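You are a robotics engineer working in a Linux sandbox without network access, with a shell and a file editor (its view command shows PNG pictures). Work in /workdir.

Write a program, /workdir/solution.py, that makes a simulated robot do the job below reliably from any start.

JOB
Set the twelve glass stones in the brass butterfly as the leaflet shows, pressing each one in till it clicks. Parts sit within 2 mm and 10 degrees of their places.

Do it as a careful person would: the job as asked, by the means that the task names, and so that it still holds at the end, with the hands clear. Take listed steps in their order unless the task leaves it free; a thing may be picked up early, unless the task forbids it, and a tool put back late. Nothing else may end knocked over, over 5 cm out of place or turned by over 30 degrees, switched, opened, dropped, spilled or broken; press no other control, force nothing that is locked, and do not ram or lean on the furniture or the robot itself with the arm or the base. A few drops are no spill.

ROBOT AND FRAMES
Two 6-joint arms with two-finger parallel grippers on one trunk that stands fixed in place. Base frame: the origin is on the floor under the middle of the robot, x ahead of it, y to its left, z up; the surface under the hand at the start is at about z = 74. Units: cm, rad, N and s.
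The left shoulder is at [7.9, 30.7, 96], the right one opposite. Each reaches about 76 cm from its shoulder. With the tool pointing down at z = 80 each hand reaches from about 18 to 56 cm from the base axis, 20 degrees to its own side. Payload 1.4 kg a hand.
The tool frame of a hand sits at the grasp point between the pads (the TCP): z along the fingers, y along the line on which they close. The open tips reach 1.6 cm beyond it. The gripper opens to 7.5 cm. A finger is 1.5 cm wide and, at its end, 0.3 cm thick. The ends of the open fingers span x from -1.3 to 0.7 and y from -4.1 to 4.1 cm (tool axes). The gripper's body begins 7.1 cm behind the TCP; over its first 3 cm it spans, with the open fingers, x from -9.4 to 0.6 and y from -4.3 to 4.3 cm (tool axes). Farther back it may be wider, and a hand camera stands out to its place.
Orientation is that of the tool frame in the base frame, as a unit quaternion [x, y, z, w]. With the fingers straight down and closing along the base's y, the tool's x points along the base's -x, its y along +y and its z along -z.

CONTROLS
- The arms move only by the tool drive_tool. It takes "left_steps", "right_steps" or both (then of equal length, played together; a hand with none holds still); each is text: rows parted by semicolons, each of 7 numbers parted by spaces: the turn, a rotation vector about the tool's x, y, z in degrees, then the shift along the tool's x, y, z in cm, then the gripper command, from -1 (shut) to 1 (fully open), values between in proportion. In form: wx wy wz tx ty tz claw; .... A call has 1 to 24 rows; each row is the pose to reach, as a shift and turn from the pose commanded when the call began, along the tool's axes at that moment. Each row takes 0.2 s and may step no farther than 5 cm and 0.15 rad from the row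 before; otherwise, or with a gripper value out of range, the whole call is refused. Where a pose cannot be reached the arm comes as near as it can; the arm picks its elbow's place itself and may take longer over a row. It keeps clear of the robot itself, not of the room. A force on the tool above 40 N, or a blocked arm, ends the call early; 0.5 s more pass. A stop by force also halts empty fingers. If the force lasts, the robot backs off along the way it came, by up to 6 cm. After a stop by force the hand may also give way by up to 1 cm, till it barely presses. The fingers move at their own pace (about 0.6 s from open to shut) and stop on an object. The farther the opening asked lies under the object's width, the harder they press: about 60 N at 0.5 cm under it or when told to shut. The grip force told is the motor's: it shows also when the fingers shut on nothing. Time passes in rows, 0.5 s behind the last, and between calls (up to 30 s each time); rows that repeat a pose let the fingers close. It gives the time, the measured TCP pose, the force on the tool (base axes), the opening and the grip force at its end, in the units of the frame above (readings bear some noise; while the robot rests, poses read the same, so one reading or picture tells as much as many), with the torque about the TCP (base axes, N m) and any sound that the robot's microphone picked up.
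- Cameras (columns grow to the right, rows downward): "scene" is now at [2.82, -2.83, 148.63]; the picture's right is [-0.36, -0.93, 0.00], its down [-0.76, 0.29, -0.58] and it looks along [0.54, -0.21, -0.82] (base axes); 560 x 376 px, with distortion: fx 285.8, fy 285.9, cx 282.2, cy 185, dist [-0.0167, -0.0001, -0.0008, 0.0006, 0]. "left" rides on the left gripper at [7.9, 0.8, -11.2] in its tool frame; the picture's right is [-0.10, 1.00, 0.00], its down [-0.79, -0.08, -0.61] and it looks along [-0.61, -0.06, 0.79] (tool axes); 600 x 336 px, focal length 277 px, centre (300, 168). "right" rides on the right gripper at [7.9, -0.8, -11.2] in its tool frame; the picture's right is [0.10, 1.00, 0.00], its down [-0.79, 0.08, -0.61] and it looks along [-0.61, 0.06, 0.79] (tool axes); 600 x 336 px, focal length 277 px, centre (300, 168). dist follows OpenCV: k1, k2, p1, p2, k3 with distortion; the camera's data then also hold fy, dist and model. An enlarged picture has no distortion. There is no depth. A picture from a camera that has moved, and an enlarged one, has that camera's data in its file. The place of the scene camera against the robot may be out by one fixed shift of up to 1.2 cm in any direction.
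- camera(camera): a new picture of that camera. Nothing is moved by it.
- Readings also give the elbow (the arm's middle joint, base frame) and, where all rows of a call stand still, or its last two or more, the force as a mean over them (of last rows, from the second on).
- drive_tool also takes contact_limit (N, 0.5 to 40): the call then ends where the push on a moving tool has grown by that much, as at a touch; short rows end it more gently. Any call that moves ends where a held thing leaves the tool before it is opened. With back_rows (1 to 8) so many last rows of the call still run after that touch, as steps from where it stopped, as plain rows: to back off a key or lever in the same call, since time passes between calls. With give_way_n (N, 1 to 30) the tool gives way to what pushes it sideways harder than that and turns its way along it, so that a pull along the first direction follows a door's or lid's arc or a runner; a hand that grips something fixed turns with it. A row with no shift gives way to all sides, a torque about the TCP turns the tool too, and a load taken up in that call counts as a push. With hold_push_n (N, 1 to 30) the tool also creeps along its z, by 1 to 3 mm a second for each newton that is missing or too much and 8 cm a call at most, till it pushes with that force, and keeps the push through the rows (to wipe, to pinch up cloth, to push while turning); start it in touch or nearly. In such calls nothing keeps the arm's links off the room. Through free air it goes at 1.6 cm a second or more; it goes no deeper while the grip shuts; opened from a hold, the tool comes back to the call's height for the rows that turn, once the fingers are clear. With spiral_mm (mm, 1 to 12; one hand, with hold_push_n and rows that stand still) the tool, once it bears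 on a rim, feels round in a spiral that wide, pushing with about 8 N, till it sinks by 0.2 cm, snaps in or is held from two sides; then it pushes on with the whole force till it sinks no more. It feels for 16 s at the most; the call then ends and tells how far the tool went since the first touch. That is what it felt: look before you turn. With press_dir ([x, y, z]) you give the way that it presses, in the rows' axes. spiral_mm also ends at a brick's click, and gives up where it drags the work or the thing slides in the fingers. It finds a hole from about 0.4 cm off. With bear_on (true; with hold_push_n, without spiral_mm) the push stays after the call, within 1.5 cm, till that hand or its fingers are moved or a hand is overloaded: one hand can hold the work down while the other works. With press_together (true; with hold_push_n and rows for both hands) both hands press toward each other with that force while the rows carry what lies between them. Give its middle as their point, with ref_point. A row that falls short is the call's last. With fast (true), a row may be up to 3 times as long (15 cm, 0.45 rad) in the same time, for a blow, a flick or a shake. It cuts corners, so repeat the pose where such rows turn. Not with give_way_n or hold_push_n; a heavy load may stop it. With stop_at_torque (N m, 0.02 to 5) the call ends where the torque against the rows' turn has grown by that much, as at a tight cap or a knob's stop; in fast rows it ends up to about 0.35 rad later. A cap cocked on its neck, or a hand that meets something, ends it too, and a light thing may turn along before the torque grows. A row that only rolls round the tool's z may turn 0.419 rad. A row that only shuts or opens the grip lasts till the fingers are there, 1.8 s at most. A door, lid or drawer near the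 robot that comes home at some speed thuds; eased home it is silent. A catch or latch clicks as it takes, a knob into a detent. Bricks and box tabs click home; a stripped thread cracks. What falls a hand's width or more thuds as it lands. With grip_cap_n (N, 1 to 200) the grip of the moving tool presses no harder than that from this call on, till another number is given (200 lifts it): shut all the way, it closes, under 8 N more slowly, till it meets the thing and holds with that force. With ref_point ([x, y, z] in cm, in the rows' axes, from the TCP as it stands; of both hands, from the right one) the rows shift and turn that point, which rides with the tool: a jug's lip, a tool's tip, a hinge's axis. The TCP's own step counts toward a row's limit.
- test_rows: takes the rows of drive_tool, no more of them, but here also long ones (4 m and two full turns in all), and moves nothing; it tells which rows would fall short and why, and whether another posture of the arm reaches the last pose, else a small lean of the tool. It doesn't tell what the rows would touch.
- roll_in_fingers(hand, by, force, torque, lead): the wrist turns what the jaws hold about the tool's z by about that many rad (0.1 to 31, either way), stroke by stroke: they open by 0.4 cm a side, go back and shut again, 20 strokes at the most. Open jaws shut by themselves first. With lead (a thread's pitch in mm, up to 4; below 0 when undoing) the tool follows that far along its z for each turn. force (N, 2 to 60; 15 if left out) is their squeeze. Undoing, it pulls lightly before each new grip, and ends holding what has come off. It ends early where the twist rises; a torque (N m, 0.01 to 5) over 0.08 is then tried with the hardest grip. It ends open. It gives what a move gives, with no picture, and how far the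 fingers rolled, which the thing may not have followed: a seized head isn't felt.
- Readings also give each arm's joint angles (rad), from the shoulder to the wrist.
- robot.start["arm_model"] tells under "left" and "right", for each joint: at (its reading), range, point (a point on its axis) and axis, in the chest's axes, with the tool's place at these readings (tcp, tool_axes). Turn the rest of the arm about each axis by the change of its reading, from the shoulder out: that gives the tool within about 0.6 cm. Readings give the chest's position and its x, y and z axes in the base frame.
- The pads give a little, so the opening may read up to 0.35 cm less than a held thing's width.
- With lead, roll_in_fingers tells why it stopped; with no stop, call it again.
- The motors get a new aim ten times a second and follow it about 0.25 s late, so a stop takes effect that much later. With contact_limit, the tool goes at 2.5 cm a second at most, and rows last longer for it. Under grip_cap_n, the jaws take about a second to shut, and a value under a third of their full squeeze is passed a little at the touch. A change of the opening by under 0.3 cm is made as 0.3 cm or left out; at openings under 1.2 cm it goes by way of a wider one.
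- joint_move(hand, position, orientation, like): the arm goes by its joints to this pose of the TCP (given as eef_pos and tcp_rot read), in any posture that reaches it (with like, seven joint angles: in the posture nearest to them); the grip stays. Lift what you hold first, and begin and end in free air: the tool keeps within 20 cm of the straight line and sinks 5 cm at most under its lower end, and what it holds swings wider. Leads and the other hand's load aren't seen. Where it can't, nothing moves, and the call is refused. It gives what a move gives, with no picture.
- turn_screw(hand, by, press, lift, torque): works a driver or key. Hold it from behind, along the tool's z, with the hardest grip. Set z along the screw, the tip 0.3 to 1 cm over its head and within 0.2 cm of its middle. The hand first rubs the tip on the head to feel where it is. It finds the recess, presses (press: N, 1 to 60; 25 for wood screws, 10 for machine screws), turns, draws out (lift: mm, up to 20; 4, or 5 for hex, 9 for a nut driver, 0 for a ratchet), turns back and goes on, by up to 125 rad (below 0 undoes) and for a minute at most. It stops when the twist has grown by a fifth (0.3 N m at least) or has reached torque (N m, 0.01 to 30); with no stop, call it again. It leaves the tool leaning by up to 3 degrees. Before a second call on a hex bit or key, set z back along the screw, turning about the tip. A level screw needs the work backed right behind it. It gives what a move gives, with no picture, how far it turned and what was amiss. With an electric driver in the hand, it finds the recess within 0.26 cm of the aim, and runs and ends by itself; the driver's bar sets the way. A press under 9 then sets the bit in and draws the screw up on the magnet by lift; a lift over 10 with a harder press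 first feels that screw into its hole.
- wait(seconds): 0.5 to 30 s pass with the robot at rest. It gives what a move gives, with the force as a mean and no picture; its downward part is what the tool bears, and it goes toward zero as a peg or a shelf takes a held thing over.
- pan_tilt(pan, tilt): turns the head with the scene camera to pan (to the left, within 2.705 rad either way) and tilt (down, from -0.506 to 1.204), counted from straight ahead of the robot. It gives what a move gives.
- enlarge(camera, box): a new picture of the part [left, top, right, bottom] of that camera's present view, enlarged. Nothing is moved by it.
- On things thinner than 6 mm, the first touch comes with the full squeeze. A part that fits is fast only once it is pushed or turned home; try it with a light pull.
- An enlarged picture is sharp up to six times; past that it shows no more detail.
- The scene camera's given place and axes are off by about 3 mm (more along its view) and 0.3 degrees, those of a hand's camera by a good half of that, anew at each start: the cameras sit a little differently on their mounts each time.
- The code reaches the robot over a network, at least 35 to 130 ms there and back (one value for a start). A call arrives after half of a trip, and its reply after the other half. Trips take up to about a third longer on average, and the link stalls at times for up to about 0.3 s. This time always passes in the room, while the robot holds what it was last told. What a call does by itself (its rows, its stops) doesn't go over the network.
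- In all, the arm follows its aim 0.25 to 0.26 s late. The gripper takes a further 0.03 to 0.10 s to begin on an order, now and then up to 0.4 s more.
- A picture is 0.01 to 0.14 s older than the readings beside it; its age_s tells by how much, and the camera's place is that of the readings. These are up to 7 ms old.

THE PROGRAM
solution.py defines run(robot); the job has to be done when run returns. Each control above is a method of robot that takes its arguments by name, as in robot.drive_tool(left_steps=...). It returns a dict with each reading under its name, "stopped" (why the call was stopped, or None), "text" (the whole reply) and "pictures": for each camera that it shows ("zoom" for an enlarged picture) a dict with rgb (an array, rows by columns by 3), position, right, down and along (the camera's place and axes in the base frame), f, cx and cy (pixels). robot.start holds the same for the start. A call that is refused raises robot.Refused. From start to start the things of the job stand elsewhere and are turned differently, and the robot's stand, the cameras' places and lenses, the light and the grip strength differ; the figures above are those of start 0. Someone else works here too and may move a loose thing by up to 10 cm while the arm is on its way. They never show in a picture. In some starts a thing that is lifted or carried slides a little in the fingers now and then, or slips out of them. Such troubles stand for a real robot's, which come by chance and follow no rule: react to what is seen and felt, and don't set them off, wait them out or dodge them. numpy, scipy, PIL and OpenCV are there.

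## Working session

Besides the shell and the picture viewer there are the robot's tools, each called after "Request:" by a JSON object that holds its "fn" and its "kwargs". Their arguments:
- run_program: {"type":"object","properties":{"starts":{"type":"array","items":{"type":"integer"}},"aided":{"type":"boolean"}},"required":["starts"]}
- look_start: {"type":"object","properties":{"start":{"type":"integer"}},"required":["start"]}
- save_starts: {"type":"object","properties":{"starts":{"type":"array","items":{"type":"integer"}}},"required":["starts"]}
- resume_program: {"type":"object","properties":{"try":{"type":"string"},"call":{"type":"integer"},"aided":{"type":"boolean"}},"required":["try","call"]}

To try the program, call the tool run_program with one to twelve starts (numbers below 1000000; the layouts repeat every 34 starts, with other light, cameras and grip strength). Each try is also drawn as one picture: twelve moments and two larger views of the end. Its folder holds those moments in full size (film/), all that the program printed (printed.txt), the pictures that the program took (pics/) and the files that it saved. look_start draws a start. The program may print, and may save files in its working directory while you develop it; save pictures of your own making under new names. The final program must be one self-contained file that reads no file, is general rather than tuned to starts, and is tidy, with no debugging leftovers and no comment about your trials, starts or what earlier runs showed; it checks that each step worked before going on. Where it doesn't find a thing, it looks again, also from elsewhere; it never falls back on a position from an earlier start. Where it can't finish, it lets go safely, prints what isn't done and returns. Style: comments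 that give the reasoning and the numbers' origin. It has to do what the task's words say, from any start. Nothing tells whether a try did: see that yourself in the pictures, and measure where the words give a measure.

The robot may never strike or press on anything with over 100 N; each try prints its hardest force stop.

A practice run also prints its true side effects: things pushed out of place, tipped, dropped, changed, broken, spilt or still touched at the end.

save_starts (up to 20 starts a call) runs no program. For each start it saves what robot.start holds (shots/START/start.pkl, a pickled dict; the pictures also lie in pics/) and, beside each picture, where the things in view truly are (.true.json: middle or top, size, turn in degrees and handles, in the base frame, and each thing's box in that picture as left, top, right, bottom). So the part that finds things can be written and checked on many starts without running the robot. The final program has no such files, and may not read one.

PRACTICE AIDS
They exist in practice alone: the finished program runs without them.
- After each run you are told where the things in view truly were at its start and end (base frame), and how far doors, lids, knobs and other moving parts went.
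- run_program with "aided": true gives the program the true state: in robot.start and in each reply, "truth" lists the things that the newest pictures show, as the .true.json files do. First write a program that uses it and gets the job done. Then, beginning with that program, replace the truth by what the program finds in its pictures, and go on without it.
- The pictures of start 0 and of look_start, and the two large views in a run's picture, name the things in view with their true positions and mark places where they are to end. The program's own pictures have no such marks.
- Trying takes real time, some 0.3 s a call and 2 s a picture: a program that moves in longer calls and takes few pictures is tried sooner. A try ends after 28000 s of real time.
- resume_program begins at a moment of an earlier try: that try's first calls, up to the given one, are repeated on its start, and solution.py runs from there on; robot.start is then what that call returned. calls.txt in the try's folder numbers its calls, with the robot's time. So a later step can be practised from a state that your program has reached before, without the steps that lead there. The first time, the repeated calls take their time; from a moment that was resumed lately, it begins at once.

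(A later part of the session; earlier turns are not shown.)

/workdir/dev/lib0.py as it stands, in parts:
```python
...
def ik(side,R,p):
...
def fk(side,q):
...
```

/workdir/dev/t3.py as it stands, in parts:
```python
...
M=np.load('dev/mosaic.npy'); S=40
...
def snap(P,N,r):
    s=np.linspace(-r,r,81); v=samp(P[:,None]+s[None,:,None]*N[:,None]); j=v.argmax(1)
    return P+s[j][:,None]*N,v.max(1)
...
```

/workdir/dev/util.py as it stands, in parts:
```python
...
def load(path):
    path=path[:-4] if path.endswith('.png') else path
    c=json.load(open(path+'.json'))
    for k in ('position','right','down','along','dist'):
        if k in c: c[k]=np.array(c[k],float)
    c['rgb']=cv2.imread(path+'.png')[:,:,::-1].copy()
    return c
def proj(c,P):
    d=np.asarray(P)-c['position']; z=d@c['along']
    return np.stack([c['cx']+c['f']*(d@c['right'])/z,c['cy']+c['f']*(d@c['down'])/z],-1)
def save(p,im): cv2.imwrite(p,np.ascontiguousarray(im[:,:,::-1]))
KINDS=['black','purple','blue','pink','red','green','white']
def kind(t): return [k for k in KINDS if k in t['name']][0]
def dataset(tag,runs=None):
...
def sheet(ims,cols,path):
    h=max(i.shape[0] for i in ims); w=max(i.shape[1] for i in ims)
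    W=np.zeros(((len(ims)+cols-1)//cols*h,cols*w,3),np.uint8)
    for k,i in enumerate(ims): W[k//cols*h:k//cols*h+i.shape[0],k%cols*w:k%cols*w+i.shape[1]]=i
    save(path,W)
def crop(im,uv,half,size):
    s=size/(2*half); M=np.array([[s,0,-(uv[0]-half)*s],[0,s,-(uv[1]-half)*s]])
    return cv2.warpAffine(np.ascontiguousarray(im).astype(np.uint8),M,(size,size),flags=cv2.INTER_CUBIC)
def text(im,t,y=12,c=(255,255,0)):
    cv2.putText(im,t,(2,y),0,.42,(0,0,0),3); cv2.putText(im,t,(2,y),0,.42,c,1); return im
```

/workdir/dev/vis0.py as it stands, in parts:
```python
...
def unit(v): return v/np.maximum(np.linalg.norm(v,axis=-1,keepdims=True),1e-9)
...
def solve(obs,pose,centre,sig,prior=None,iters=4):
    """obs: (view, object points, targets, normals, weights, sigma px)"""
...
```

View /workdir/v/a.png

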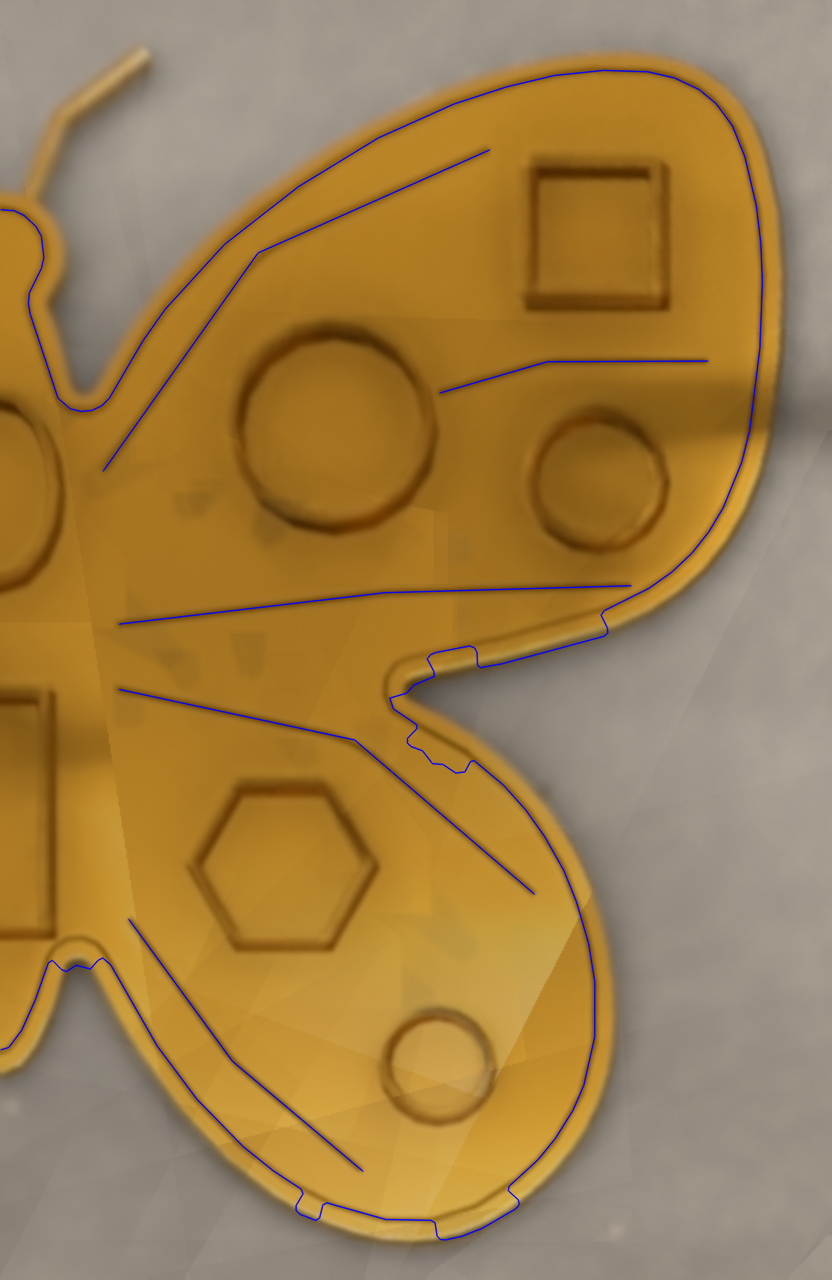

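```bash
cd /workdir; cat > dev/t3b.py <<'E'
exec(open('dev/t3.py').read().split("half=np.load")[0])
from scipy.ndimage import gaussian_filter1d as gf
C=np.array([[0,-6.39],[.33,-6.08],[.74,-5.03],[.92,-4.77],[1.2,-4.66],[1.5,-4.77],[1.72,-5.06],[2.45,-6.34],[3.79,-7.9],[4.7,-8.57],[6.02,-9.04],[7.1,-8.98],[7.94,-8.55],[8.67,-7.77],[9.28,-6.19],[9.19,-4.73],[8.5,-3.06],[7.4,-1.87],[6.7,-1.42],[6.2,-1.15],[6.02,-.8],[6.15,-.45],[6.5,-.27],[7.8,-.03],[9.43,.47],[10.49,1.07],[11.29,2.08],[11.7,3.29],[11.9,5.61],[11.63,7.56],[11.18,8.39],[10.11,8.89],[8.65,8.83],[7.08,8.39],[4.65,7.09],[2.57,5.18],[1.7,3.79],[1.27,3.58],[.9,3.79],[.65,4.5],[.43,5.26],[.67,6.05],[.42,6.6],[0,6.74]])
def dense(C,n):
    O=np.r_[C,C[-2:0:-1]*[-1,1],C[:1]]; t=np.r_[0,np.cumsum(np.linalg.norm(np.diff(O,axis=0),axis=1))]
    sp=CubicSpline(t,O,bc_type='periodic'); tt=np.linspace(0,t[len(C)-1],n); d=unit(sp(tt,1)); return sp(tt),np.c_[d[:,1],-d[:,0]]
for r in (.12,.08,.05):
    P,N=dense(C,500); Q,w=snap(P,N,r)
    from scipy.spatial import cKDTree
    def f(x):
        D=C+x.reshape(-1,2); D[[0,-1],0]=0; P,N=dense(D,2500); j=cKDTree(P).query(Q)[1]
        return np.r_[np.sum((Q-P[j])*N[j],1),.1*x]
    s=least_squares(f,np.zeros(C.size),loss='soft_l1',f_scale=.02,max_nfev=8); C=C+s.x.reshape(-1,2); C[[0,-1],0]=0
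    print(np.percentile(np.abs(s.fun[:500]),[50,90,99]))
C=np.round(C,2); print(C.tolist()); pickle.dump((out,C),open('dev/lines.pkl','wb'))
im=cv2.resize(M.astype(np.uint8)[:,520:],None,fx=1.2,fy=1.2); P,N=dense(C,500)
to=lambda P:((np.c_[P[:,0]*S,(10-P[:,1])*S]+.5)*1.2*16-8).astype(np.int32)
cv2.polylines(im,[to(P),to(P+.26*N)],False,(0,0,255),1,cv2.LINE_AA,4); save('v/a.png',im)
E
python3 dev/t3b.py
```

```text
[[[1.6, 2.65], [4.02, 6.06], [7.64, 7.67]], [[6.86, 3.87], [8.54, 4.36], [11.05, 4.37]], [[1.85, 0.26], [5.99, 0.75], [9.85, 0.86]], [[1.85, -0.76], [5.53, -1.55], [8.34, -3.96]], [[2.0, -4.35], [3.62, -6.57], [5.66, -8.29]]]
[0.005 0.013 0.024]
[0.004 0.009 0.015]
[0.003 0.009 0.015]
[[0.0, -6.42], [0.35, -6.03], [0.71, -5.07], [0.81, -4.85], [1.21, -4.65], [1.47, -4.73], [1.7, -5.02], [2.44, -6.31], [3.78, -7.9], [4.72, -8.57], [6.06, -9.04], [7.01, -8.98], [7.88, -8.54], [8.71, -7.73], [9.27, -6.24], [9.18, -4.74], [8.5, -3.05], [7.41, -1.86], [6.65, -1.37], [6.29, -1.18], [6.08, -1.02], [6.12, -0.43], [6.64, -0.21], [7.89, 0.07], [9.3, 0.46], [10.23, 0.89], [11.35, 2.2], [11.72, 3.46], [11.9, 5.53], [11.65, 7.49], [11.07, 8.5], [10.03, 8.89], [8.68, 8.83], [7.08, 8.38], [4.67, 7.11], [2.55, 5.15], [1.84, 4.02], [1.56, 3.65], [1.13, 3.6], [0.64, 4.58], [0.45, 5.46], [0.66, 5.87], [0.47, 6.58], [0.0, 6.76]]
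```

View /workdir/v/a.png

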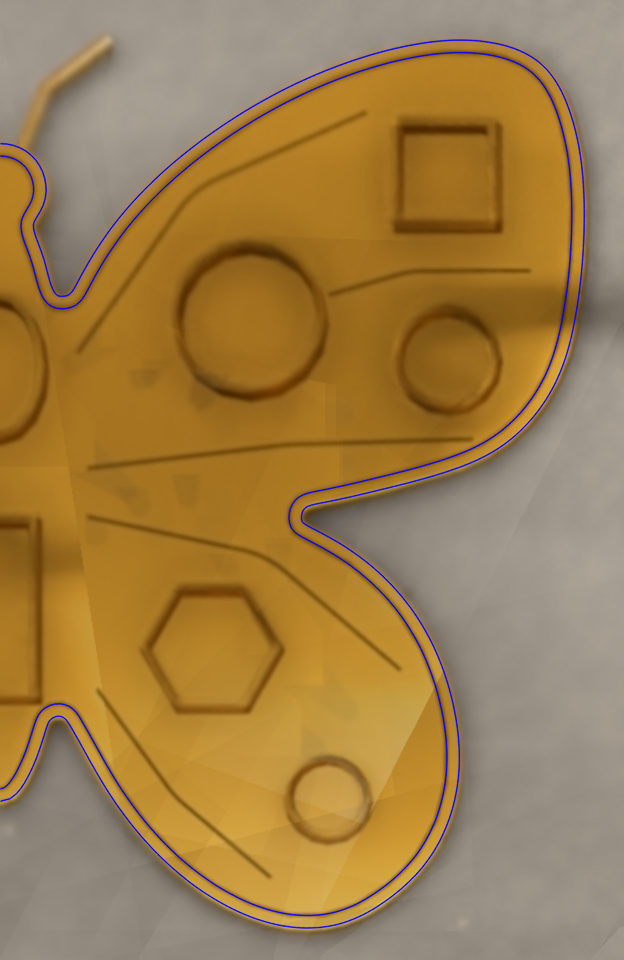

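```bash
cd /workdir; python3 - <<'E'
import sys; sys.path.insert(0,'dev')
from util import *
D=dataset('hand'); print(len(D))
ims=[]
for k in KINDS:
    L=[(f,t) for f,t in D if kind(t)==k][2::2][:5]
    while len(L)<5: L.append([(f,t) for f,t in D if kind(t)==k][1])
    for f,t in L:
        c=load(f); uv=proj(c,t['centre']); im=c['rgb'].astype(int)
        s=c['f']/np.linalg.norm(c['position']-t['centre'])
        ims.append(text(crop(c['rgb'],uv,2.0*s,200),'%d %d'%(t['tilt'],s)))
sheet([ims[j*5+i] for i in range(5) for j in range(7)],7,'v/a.png')
E
```

```text
105
```

View /workdir/v/a.png

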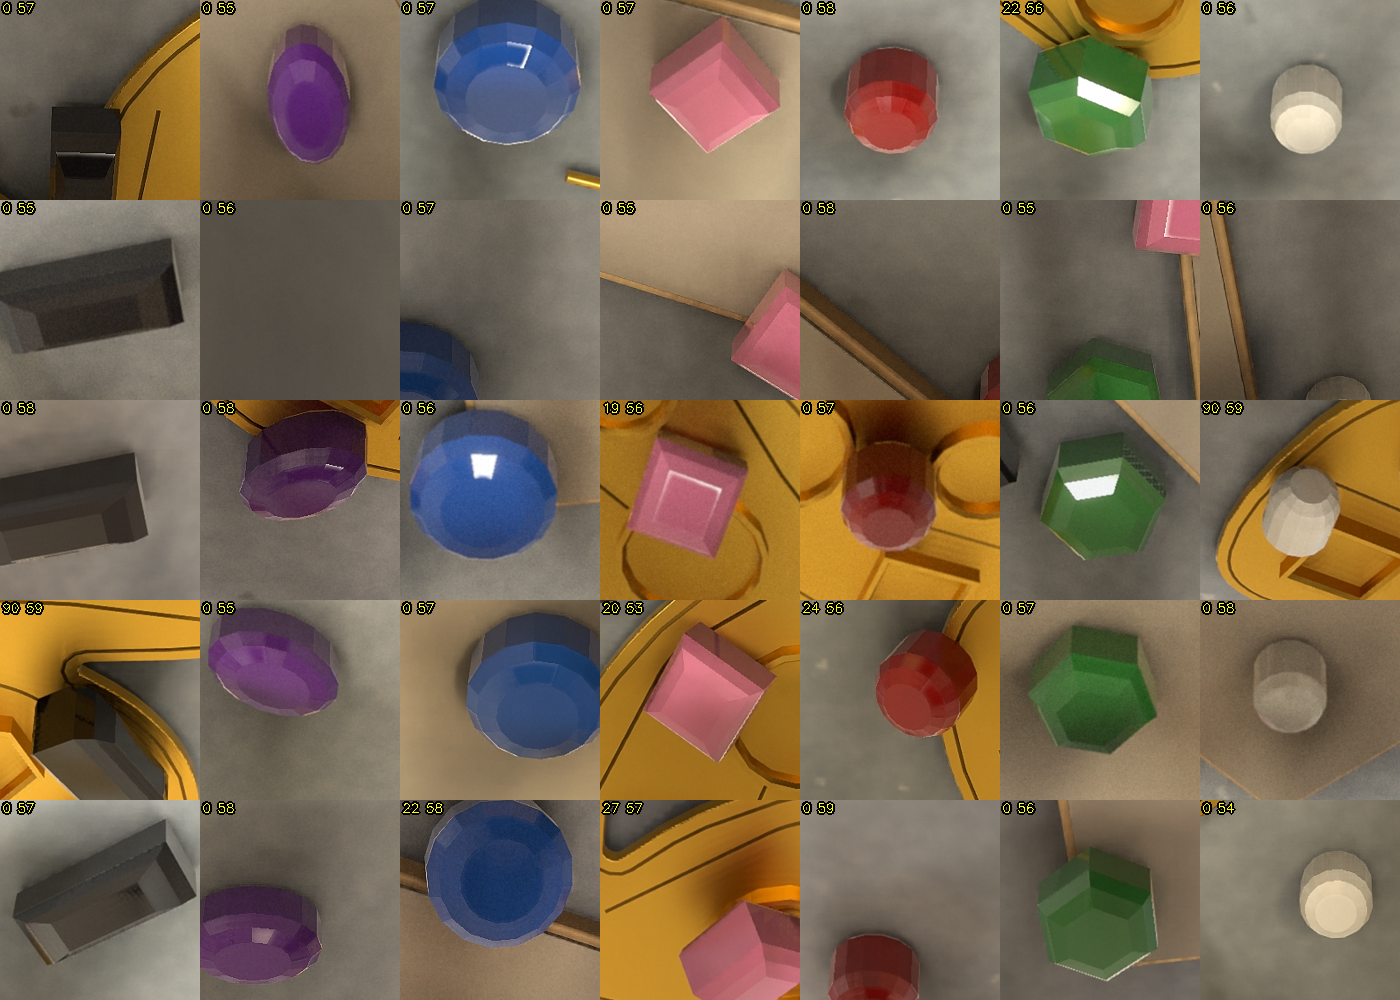

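```bash
mkdir -p /workdir/src; cd /workdir; cat > src/10_shapes.py <<'E'
import cv2
import numpy as np
from scipy.interpolate import CubicSpline
from scipy.optimize import least_squares
from scipy.spatial.transform import Rotation

# ---------------------------------------------------------------- geometry (cm, rad)

X, Y, Z = np.eye(3)
DEG = np.pi / 180


def rot(vector):
    return Rotation.from_rotvec(vector).as_matrix()


def rotvec(matrix):
    return Rotation.from_matrix(matrix).as_rotvec()


def norm(v):
    return np.linalg.norm(v, axis=-1)


def unit(v):
    return v / np.maximum(norm(v), 1e-9)[..., None]


def dot(a, b):
    return np.sum(a * b, -1)


def ramp(value, low, high):
    """0 at low, 1 at high, linear between."""
    return np.clip((value - low) / (high - low), 0, 1)


def lifted(points, height):
    """Plane points as space points."""
    return np.c_[points, np.broadcast_to(height, len(points))]


class Pose:
    """A rigid placement; calling it maps points from the thing's frame outward."""

    def __init__(self, R=np.eye(3), p=(0, 0, 0)):
        self.R, self.p = np.array(R, float), np.array(p, float)

    def __call__(self, points):
        return np.asarray(points) @ self.R.T + self.p

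    def __matmul__(self, other):
        return Pose(self.R @ other.R, self(other.p))

    @property
    def inv(self):
        return Pose(self.R.T, -self.p @ self.R)

    def moved(self, shift):
        return Pose(self.R, self.p + shift)

    def turned(self, vector, pivot):
        R = rot(vector)
        return Pose(R @ self.R, R @ (self.p - pivot) + pivot)


def polygon(n, a, b):
    t = 2 * np.pi * np.arange(n) / n
    return np.c_[a * np.cos(t), b * np.sin(t)]


def rectangle(a, b):
    return np.array([[a, -b], [a, b], [-a, b], [-a, -b]])


def side_normals(plan):
    d = unit(np.roll(plan, -1, 0) - plan)
    return np.c_[d[:, 1], -d[:, 0]]


def grown(plan, by):
    n = side_normals(plan)
    m = np.roll(n, 1, 0)
    return plan + by * (n + m) / (1 + dot(n, m))[:, None]


# ---------------------------------------------------------------- the parts

PLANS = {'black': rectangle(.65, 1.7), 'purple': polygon(16, .8, 1.3), 'blue': polygon(16, 1.4, 1.4),
         'pink': rectangle(.9, .9), 'red': polygon(16, .9, .9), 'green': polygon(6, 1.25, 1.25),
         'white': polygon(16, .7, .7)}
SEATS = {'black': (0, -2.75), 'purple': (0, 2.27), 'blue': (5.22, 3.27), 'pink': (9.34, 6.28),
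         'red': (9.34, 2.47), 'green': (4.43, -3.55), 'white': (6.84, -6.67)}
BEZELS = [(kind, np.array([side * x, y, 0])) for kind, (x, y) in SEATS.items()
          for side in ((-1, 1) if x else (1,))]
PLATE, RIM, GAP, WALL = .42, .30, .05, .17
BORDER = np.array([
    (0, -6.42), (.35, -6.03), (.71, -5.07), (.81, -4.85), (1.21, -4.65), (1.47, -4.73), (1.7, -5.02),
    (2.44, -6.31), (3.78, -7.9), (4.72, -8.57), (6.06, -9.04), (7.01, -8.98), (7.88, -8.54),
    (8.71, -7.73), (9.27, -6.24), (9.18, -4.74), (8.5, -3.05), (7.41, -1.86), (6.65, -1.37),
    (6.29, -1.18), (6.08, -1.02), (6.12, -.43), (6.64, -.21), (7.89, .07), (9.3, .46), (10.23, .89),
    (11.35, 2.2), (11.72, 3.46), (11.9, 5.53), (11.65, 7.49), (11.07, 8.5), (10.03, 8.89),
    (8.68, 8.83), (7.08, 8.38), (4.67, 7.11), (2.55, 5.15), (1.84, 4.02), (1.56, 3.65), (1.13, 3.6),
    (.64, 4.58), (.45, 5.46), (.66, 5.87), (.47, 6.58), (0, 6.76)])
VEINS = np.array([[(1.6, 2.65), (4.02, 6.06), (7.64, 7.67)], [(6.86, 3.87), (8.54, 4.36), (11.05, 4.37)],
                  [(1.85, .26), (5.99, .75), (9.85, .86)], [(1.85, -.76), (5.53, -1.55), (8.34, -3.96)],
                  [(2, -4.35), (3.62, -6.57), (5.66, -8.29)]])
E
cat > src/20_views.py <<'E'


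# ---------------------------------------------------------------- pictures and edge fitting

class View:
    """A picture without distortion and the camera that took it."""

    def __init__(self, picture):
        self.rgb = np.asarray(picture['rgb'], np.float32)
        u, _, v = np.linalg.svd(np.stack([picture[k] for k in ('right', 'down', 'along')], 1))
        self.pose = Pose(u @ v, picture['position'])
        self.f = picture['f']
        self.centre = np.array([picture['cx'], picture['cy']]) - .5   # whole numbers at pixel middles
        self.size = np.array(self.rgb.shape[1::-1])

    def project(self, points):
        local = self.pose.inv(points)
        return self.centre + self.f * local[..., :2] / np.maximum(local[..., 2:], .1)

    def ray(self, pixel):
        return unit(self.pose.R @ np.r_[(pixel - self.centre) / self.f, 1])

    def scale(self, points):
        """Pixels per cm at these points."""
        return self.f / np.maximum(self.pose.inv(points)[..., 2], 1)

    def holds(self, pixels, margin=3):
        return np.all((pixels > margin) & (pixels < self.size - 1 - margin), -1)

    def sample(self, pixels):
        pixels = pixels.astype(np.float32)
        return cv2.remap(self.rgb, pixels[..., 0], pixels[..., 1], cv2.INTER_LINEAR,
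                         borderMode=cv2.BORDER_REPLICATE)


class Scan:
    """Colour profiles across model edges, and the place along each where the edge really is."""

    STEPS = np.arange(-15, 16)

    def __init__(self, view, pose, points, tangents, towards, reach):
        self.view, self.points = view, points
        self.pixels = view.project(pose(points))
        along = unit(view.project(pose(points + .01 * tangents)) - self.pixels)
        across = np.c_[-along[:, 1], along[:, 0]]
        way = view.project(pose(points + .01 * towards)) - self.pixels
        self.across = across * np.where(dot(way, across) < 0, -1, 1)[:, None]
        self.scale = view.scale(pose(points))
        self.step = np.maximum(reach * self.scale, 3) / 10
        grid = self.pixels[:, None] + (self.STEPS * self.step[:, None])[..., None] * self.across[:, None]
        spread = (np.maximum(1, .07 * self.scale)[:, None] * along)[:, None]
        self.colours = sum(view.sample(grid + k * spread) for k in (-1, -.5, 0, .5, 1)) / 5

    @staticmethod
    def rise(values):
        """The step in a profile at each of its 27 inner samples."""
        return (values[:, 4:] + values[:, 3:-1] - values[:, 1:-3] - values[:, :-4]) / 2

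    def choose(self, response, merit):
        """Take the peak of response with the most merit (0 to 1); nearer ones are favoured."""
        middle = response[:, 1:-1]
        peak = (middle >= response[:, 2:]) & (middle > response[:, :-2])
        steps = self.STEPS[3:-3]
        j = np.argmax(peak * merit[:, 1:-1] * np.exp(-.5 * (steps / 9) ** 2), 1)
        i = np.arange(len(j))
        a, b, c = response[i, j], response[i, j + 1], response[i, j + 2]
        offset = (steps[j] + peak[i, j] * .5 * (a - c) / np.minimum(a - 2 * b + c, -1e-6)) * self.step
        self.found = self.pixels + offset[:, None] * self.across
        self.weight = merit[i, j + 1] * peak[i, j] * self.view.holds(self.found)
        self.sigma = np.maximum(4 * self.step, .7)
        return self

    def misses(self, pose):
        return dot(self.found - self.view.project(pose(self.points)), self.across)

    def agreement(self, pose):
        return self.weight / (1 + (self.misses(pose) / self.sigma) ** 2)


def align(scans, pose, prior, firmness, pivot):
    """Robust Gauss-Newton steps that lay the model's edges on the found ones.

    firmness is the inverse covariance of the prior: turns, then shifts of the model's point pivot.
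    """
    for _ in range(3):
        centre = pose(pivot)
        H = firmness.copy()
        g = firmness @ np.r_[rotvec(prior.R @ pose.R.T), prior(pivot) - centre]
        for scan in scans:
            view, points, miss = scan.view, pose(scan.points), scan.misses(pose)
            local = view.pose.inv(points)
            slope = np.c_[scan.across, -dot(scan.across, local[:, :2]) / local[:, 2]]
            slope = (view.f / local[:, 2:] * slope) @ view.pose.R.T
            J = np.c_[np.cross(points - centre, slope), slope]
            weight = scan.weight / (scan.sigma * (1 + (miss / scan.sigma) ** 2)) ** 2
            H += J.T @ (J * weight[:, None])
            g += J.T @ (weight * miss)
        step = np.linalg.solve(H, g)
        pose = pose.turned(step[:3], centre).moved(step[3:])
    return pose


def firm(turn, shift):
    """A prior from its standard deviations (one or three of each)."""
    return np.diag(1 / np.r_[np.ones(3) * turn, np.ones(3) * shift] ** 2)


# ---------------------------------------------------------------- seeing the butterfly

def brassness(rgb):
    """About 0.7 on brass, 0.25 on the bead board, 0.1 or less on the table and on stones."""
    low = np.minimum(rgb[..., 0], rgb[..., 1])
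    return (low - rgb[..., 2]) / (low + 15)


class Butterfly:
    """The edges of the butterfly in its own frame: outline, engraved lines and bezel walls."""

    OUTLINE, LINE, BEZEL = range(3)

    def __init__(self):
        loop = np.r_[BORDER, BORDER[-2:0:-1] * [-1, 1], BORDER[:1]]
        length = np.r_[0, np.cumsum(norm(np.diff(loop, axis=0)))]
        curve = CubicSpline(length, loop, bc_type='periodic')
        t = np.linspace(0, length[-1], 400, endpoint=False)
        self.outward = unit(curve(t, 1)) @ [[0, -1], [1, 0]]
        self.outline = curve(t) + .26 * self.outward
        lines, across = [curve(t)], [self.outward]
        for vein in np.r_[VEINS, VEINS * [-1, 1]]:
            for a, b in zip(vein, vein[1:]):
                lines.append(np.linspace(a, b, int(norm(b - a) / .25))[1:-1])
                across.append(np.tile(unit(b - a) @ [[0, -1], [1, 0]], (len(lines[-1]), 1)))
        self.lines, self.across = np.concatenate(lines), np.concatenate(across)
        self.walls = []
        for kind, seat in BEZELS:
            inner = grown(PLANS[kind], GAP) + seat[:2]
            count = -(-24 // len(inner))
            share = ((np.arange(count) + .5) / count)[:, None]
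            faces = [(plan[:, None] * (1 - share) + np.roll(plan, -1, 0)[:, None] * share).reshape(-1, 2)
                     for plan in (inner, grown(inner, WALL))]
            self.walls.append((inner, *faces, np.repeat(side_normals(inner), count, 0)))

    def edges(self, eye, fine):
        """Points, plane normals, ways to the brighter side and sorts of the edges seen from eye."""
        parts = []

        def add(sort, points, height, normals, towards, keep=slice(None)):
            parts.append([a[keep] for a in (lifted(points, height), normals, towards,
                                            np.full(len(points), sort))])

        # The plate's edge is rounded: its silhouette lies low on the near side, high on the far.
        near = dot(unit(eye[:2] - self.outline), self.outward)
        add(self.OUTLINE, self.outline, -.17 - .1 * near, self.outward, lifted(-self.outward, 0))
        if fine:
            add(self.LINE, self.lines, 0, self.across, lifted(self.across, 0))
            for plan, inner, outer, normals in self.walls:
                # A wall shows as a dark band: its outer face on the near side, its inner on the far.
                near = dot(eye[:2] - outer, normals) > 0
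                foot = np.where(near[:, None], outer, inner)
                over = foot + (eye[:2] - foot) * RIM / eye[2]
                wide = np.abs(dot(over - foot, normals)) > .05
                sides = side_normals(plan)
                clear = near | np.all(over @ sides.T < dot(sides, plan) - .03, 1)
                up = np.tile(Z, (len(foot), 1))
                add(self.BEZEL, foot, RIM, normals, up, wide)
                add(self.BEZEL, foot, 0, normals, -up, wide & clear)
        return [np.concatenate(a) for a in zip(*parts)]

    def scan(self, view, pose, reach):
        points, normals, towards, sort = self.edges(pose.inv(view.pose.p), reach < .3)
        keep = view.holds(view.project(pose(points)), -reach * 20) & (view.pose.inv(pose(points))[:, 2] > 4)
        if not keep.any():
            return None
        sort = sort[keep, None]
        scan = Scan(view, pose, points[keep], np.cross(Z, lifted(normals[keep], 0)), towards[keep], reach)
        brass, light = brassness(scan.colours), np.log(scan.colours[..., 0] + 15)
        before, after = brass[:, :-4], brass[:, 4:]
        # The black fingers against brass must not pass for the outline.
        lit = scan.colours[:, :-4].min(-1) > .3 * scan.colours[:, 4:, 1]
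        outline = Scan.rise(np.clip(brass, .1, .65)) / .55 * lit * (after > .35)
        sides = np.pad(light, ((0, 0), (2, 2)), 'edge')
        line = 4 * (np.minimum(sides[:, :-8], sides[:, 8:]) - light[:, 2:-2])
        response = np.where(sort == self.LINE, line, 2 * Scan.rise(light))
        merit = ramp(response, .06, .5) * (np.minimum(before, after) > .35)
        response = np.where(sort == self.LINE, -light[:, 2:-2], response)
        scan.sort = sort[:, 0]
        return scan.choose(np.where(sort == self.OUTLINE, outline, response),
                           np.where(sort == self.OUTLINE, ramp(outline, .1, .4) * (.3 if reach < .2 else 1), merit))

    def fit(self, views, pose, reaches, firmness, pivot=np.zeros(3)):
        """The pose that suits the views, searched within ever smaller reaches, and its support."""
        prior, scans = pose, []
        for reach in reaches:
            scans = [s for s in (self.scan(view, pose, reach) for view in views) if s]
            pose = align(scans, pose, prior, firmness, pivot)
        return pose, sum(s.agreement(pose).sum() for s in scans), scans
E
cat > dev/S.py <<'E'
import glob as _g
for _f in sorted(_g.glob('/workdir/src/*.py')): exec(compile(open(_f).read(),_f,'exec'))
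E
cat > dev/t4.py <<'E'
import sys,time; sys.path.insert(0,'dev')
from util import *
from S import *
fly=Butterfly()
fs=sorted(f for f in glob.glob('runs/006_start11/pics/*.png') if '/000_' not in f)[3:]
groups=[]
for f in fs:
    if 'zoom' in f: groups[-1].append(f)
    else: groups.append([f])
T0=Pose(rot(Z*-93*DEG),[56.2,-18.3,74.42]); ims=[]; res=[]; stat={0:[],1:[],2:[]}; t0=time.time()
for g in groups:
    V=[View(load(f)) for f in g]
    T1,tot,sc=fly.fit(V[:1],T0,[1.5,1,.7,.5,.3,.2,.12],firm(.1,1))
    T,tot,sc=fly.fit(V,T1,[.2,.12,.08],firm(.1,1))
    res.append((g,T.R,T.p))
    tip=T.inv(V[0].pose([0,0,18]))
    if len(res)%4==0: print(g[0][-13:],int(tot),(rotvec(T0.R@T.R.T)/DEG).round(1),(T0.p-T.p).round(2),'full-zoom',(T1(tip)-T(tip)).round(3))
    for s in sc[1:]:
        for k in range(3): stat[k]+=list((s.misses(T)/s.scale)[(s.sort==k)&(s.weight>.2)])
    s=sc[min(1,len(sc)-1)]; im=s.view.rgb.astype(np.uint8).copy()
    for u,ww in zip(s.view.project(T(s.points)),s.agreement(T)): cv2.circle(im,tuple((u*16).astype(int)),16,(0,0,255) if ww>.15 else (255,0,0),-1,cv2.LINE_AA,4)
    ims.append(im)
print(time.time()-t0)
for k in stat: print(k,len(stat[k]),np.percentile(stat[k],[10,25,50,75,90]))
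pickle.dump(res,open('dev/poses6.pkl','wb')); sheet(ims[:4],2,'v/a.png')
E
python3 dev/t4.py
```

```text
027_right.png 1646 [-0.4 -1.2 -1.1] [ 0.1  -0.34  0.29] full-zoom [ 0.025  0.001 -0.015]
049_right.png 1066 [-0.5 -1.3 -1.1] [-0.15  0.03  0.33] full-zoom [-0.006 -0.011 -0.001]
071_right.png 1192 [-0.6 -1.  -0.9] [ 0.01 -0.25  0.17] full-zoom [-0.01   0.008 -0.039]
094_right.png 1216 [-0.5 -1.2 -1.2] [ 0.14 -0.5   0.11] full-zoom [-0.     0.008 -0.007]
116_right.png 1308 [-0.7 -0.9 -1.3] [-0.08 -0.56  0.25] full-zoom [0.003 0.002 0.012]
138_right.png 1091 [-0.9 -1.6 -1.2] [ 0.18 -0.1   0.42] full-zoom [ 0.009 -0.005 -0.008]
160_right.png 899 [-0.5 -1.3 -1.2] [ 0.36 -0.53  0.1 ] full-zoom [-0.005 -0.004 -0.014]
182_right.png 1366 [-0.8 -0.9 -0.9] [ 0.07 -0.46  0.23] full-zoom [ 0.005  0.015 -0.001]
203_right.png 1565 [-0.7 -1.2 -0.9] [-0.03  0.    0.16] full-zoom [ 0.001  0.005 -0.   ]
/221_left.png 363 [ 1.  -0.6  1.8] [ 0.74  1.93 -0.07] full-zoom [-0.015  0.001  0.022]
/234_left.png 331 [-0.2 -2.4  0.9] [0.24 0.78 1.44] full-zoom [-0.009  0.001  0.004]
/248_left.png 284 [-0.1 -1.9  1.5] [0.61 1.77 1.33] full-zoom [-0.069  0.004  0.069]
7.62572979927063
0 3575 [-0.039 -0.024 -0.006  0.011  0.026]
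1 18651 [-0.015 -0.008  0.     0.008  0.016]
2 20978 [-0.039 -0.011  0.004  0.021  0.053]
```

View /workdir/v/a.png

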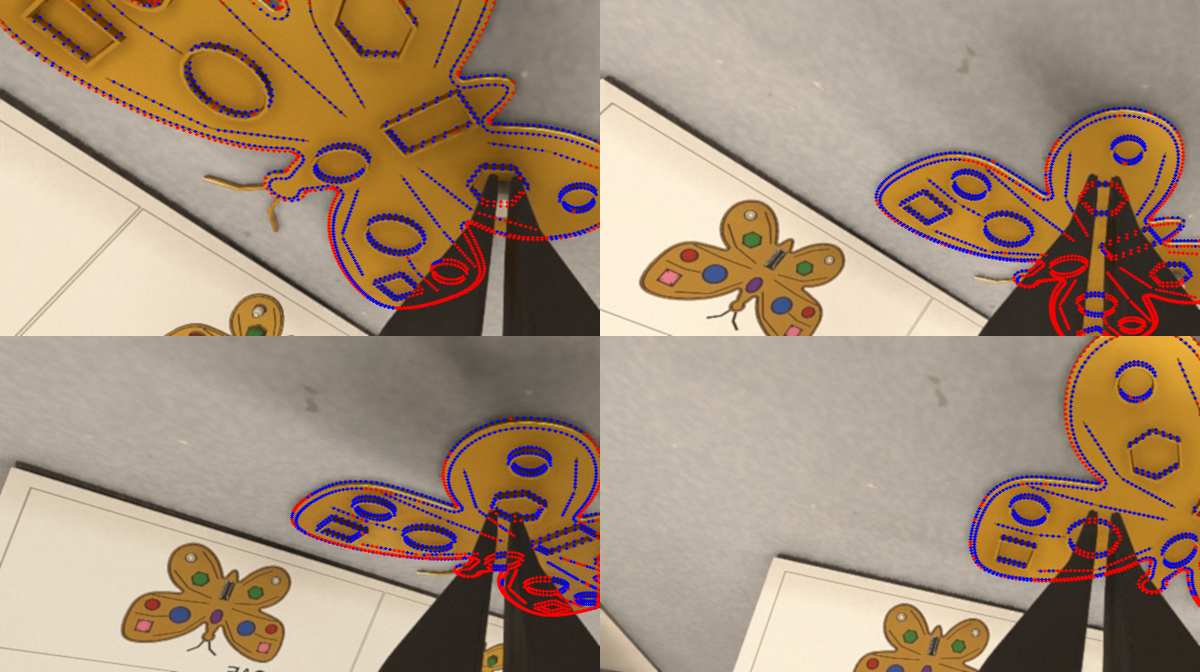

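```bash
cd /workdir; cat > dev/t5.py <<'E'
import sys,time; sys.path.insert(0,'dev')
from util import *
from S import *
import lib0
res=pickle.load(open('dev/poses6.pkl','rb')); L=pickle.load(open('runs/006_start11/log.pkl','rb'))
reads=[(k['camera'],r) for n,k,r,p in L if n=='camera' and k['camera']!='scene']
T0=Pose(rot(Z*-93*DEG),[56.2,-18.3,74.42])
for side in ('right','left'):
  D=[]
  for (s,r),(g,R,p) in zip(reads,res):
    if s!=side: continue
    tool=Pose(Rotation.from_quat(r[s+'_tcp_rot']).as_matrix(),r[s+'_eef_pos']); q=lib0.ik(s,tool.R,tool.p)
    D.append((q,Pose(R,p).inv@tool))
  def grav(q):
    _,q2,q3,q4,q5,q6=q
    t4=np.sin(q2+q3+q4); t3=np.sin(q2+q3-.24); return np.array([0,np.sin(q2)+.8*t3+.2*t4,t3+.25*t4,t4,np.sin(q5),0])
  def f(x,use):
    x=x*use; out=[]
    F=T0.turned(Z*x[0],T0.p).moved(x[1:4]*[1,1,1]); M=Pose(rot(x[10:13]),x[13:16])
    for q,B in D:
        P=Pose(*lib0.fk(side,q+x[4:10]+x[16:22]*grav(q)+x[22:28]*(q-D[0][0])))@M; Q=F@B
        out.append(np.r_[rotvec(P.R@Q.R.T)/DEG/2,P.p-Q.p])
    return np.array(out)
  sig=np.r_[.02,.1,.1,.05,[.05]*6,[.005]*3,[.2]*3,[.03]*6,[.01]*6]
  for name,n in (('off',10),('off+mount',16),('+grav',22),('+gain',28)):
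    use=np.arange(28)<n
    s=least_squares(lambda x:np.r_[f(x,use).ravel(),.1*x/sig],np.zeros(28)); e=f(s.x,use)
    print(side,name,'rms',(e.std(0)*[2,2,2,1,1,1]).round(2),'off',(s.x[4:10]/DEG).round(1),'mount',(s.x[10:13]/DEG).round(1),s.x[13:16].round(2),(s.x[16:n]/DEG).round(1))
E
python3 dev/t5.py
```

```text
Traceback (most recent call last):
  File "/workdir/dev/t5.py", line 12, in <module>
    tool=Pose(Rotation.from_quat(r[s+'_tcp_rot']).as_matrix(),r[s+'_eef_pos']); q=lib0.ik(s,tool.R,tool.p)
                                 ~^^^^^^^^^^^^^^
KeyError: 'right_tcp_rot'
```

```bash
cd /workdir; python3 - <<'E'
s=open('dev/t5.py').read()
s=s.replace("reads=[(k['camera'],r) for n,k,r,p in L if n=='camera' and k['camera']!='scene']","""reads=[]
for n,k,r,p in L:
    if n=='drive_tool': last=r
    if n=='camera' and k['camera']!='scene': reads.append((k['camera'],last)); keys=list(r)
print(keys)""")
open('dev/t5.py','w').write(s)
E
python3 dev/t5.py; cat runs/006_start11/pics/010_right.json
```

```text
['stopped', 'text', 'taken', 'truth']
right off rms [0.17 0.13 0.17 0.09 0.25 0.06] off [ 0.3 -0.4  0.5 -1.1 -1.   0.7] mount [0. 0. 0.] [0. 0. 0.] []
right off+mount rms [0.15 0.13 0.16 0.03 0.09 0.06] off [ 0.3 -0.2  0.4 -1.1 -1.   0.8] mount [-0.  -0.1  0. ] [ 0.33  0.04 -0.14] []
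right +grav rms [0.14 0.11 0.17 0.03 0.09 0.05] off [ 0.3 -2.   1.4 -0.8 -1.   0.8] mount [ 0.  -0.2  0. ] [0.37 0.03 0.1 ] [-0.   0.9 -0.9  0.9 -0.4  0. ]
right +gain rms [0.13 0.11 0.14 0.03 0.08 0.04] off [ 0.3 -1.4  0.9 -0.7 -1.   0.8] mount [ 0.  -0.2  0. ] [0.38 0.03 0.02] [-0.   0.6 -0.7  0.5 -0.5 -0.  -0.5  0.1 -0.  -0.2 -0.   0. ]
left off rms [0.12 0.1  0.16 0.23 0.2  0.12] off [-0.7  0.5 -0.5  0.4  2.6 -2. ] mount [0. 0. 0.] [0. 0. 0.] []
left off+mount rms [0.12 0.11 0.16 0.14 0.11 0.08] off [-0.8  0.7  0.1 -0.4  2.5 -2. ] mount [-0.2 -0.  -0.1] [ 0.27  0.21 -0.66] []
left +grav rms [0.11 0.11 0.16 0.14 0.11 0.07] off [-0.8  0.5  0.7 -0.5  2.5 -2. ] mount [-0.2  0.  -0.1] [ 0.3   0.22 -0.64] [ 0.   0.1 -0.6  0.1  0.1  0. ]
left +gain rms [0.11 0.1  0.18 0.11 0.09 0.08] off [-0.7 -0.3 -0.5  0.5  2.4 -1.9] mount [-0.2 -0.  -0. ] [ 0.27  0.17 -0.34] [-0.   0.6 -0.  -0.5  0.2 -0.   0.6  0.4  0.7  0.2  0.   0.3]
{"position": [44.45, -26.27, 90.25], "right": [-0.8642, 0.5028, -0.0201], "down": [0.311, 0.5652, 0.764], "along": [0.3955, 0.654, -0.6449], "f": 276.9, "cx": 300.0, "cy": 168.0, "age_s": 0.027}
```

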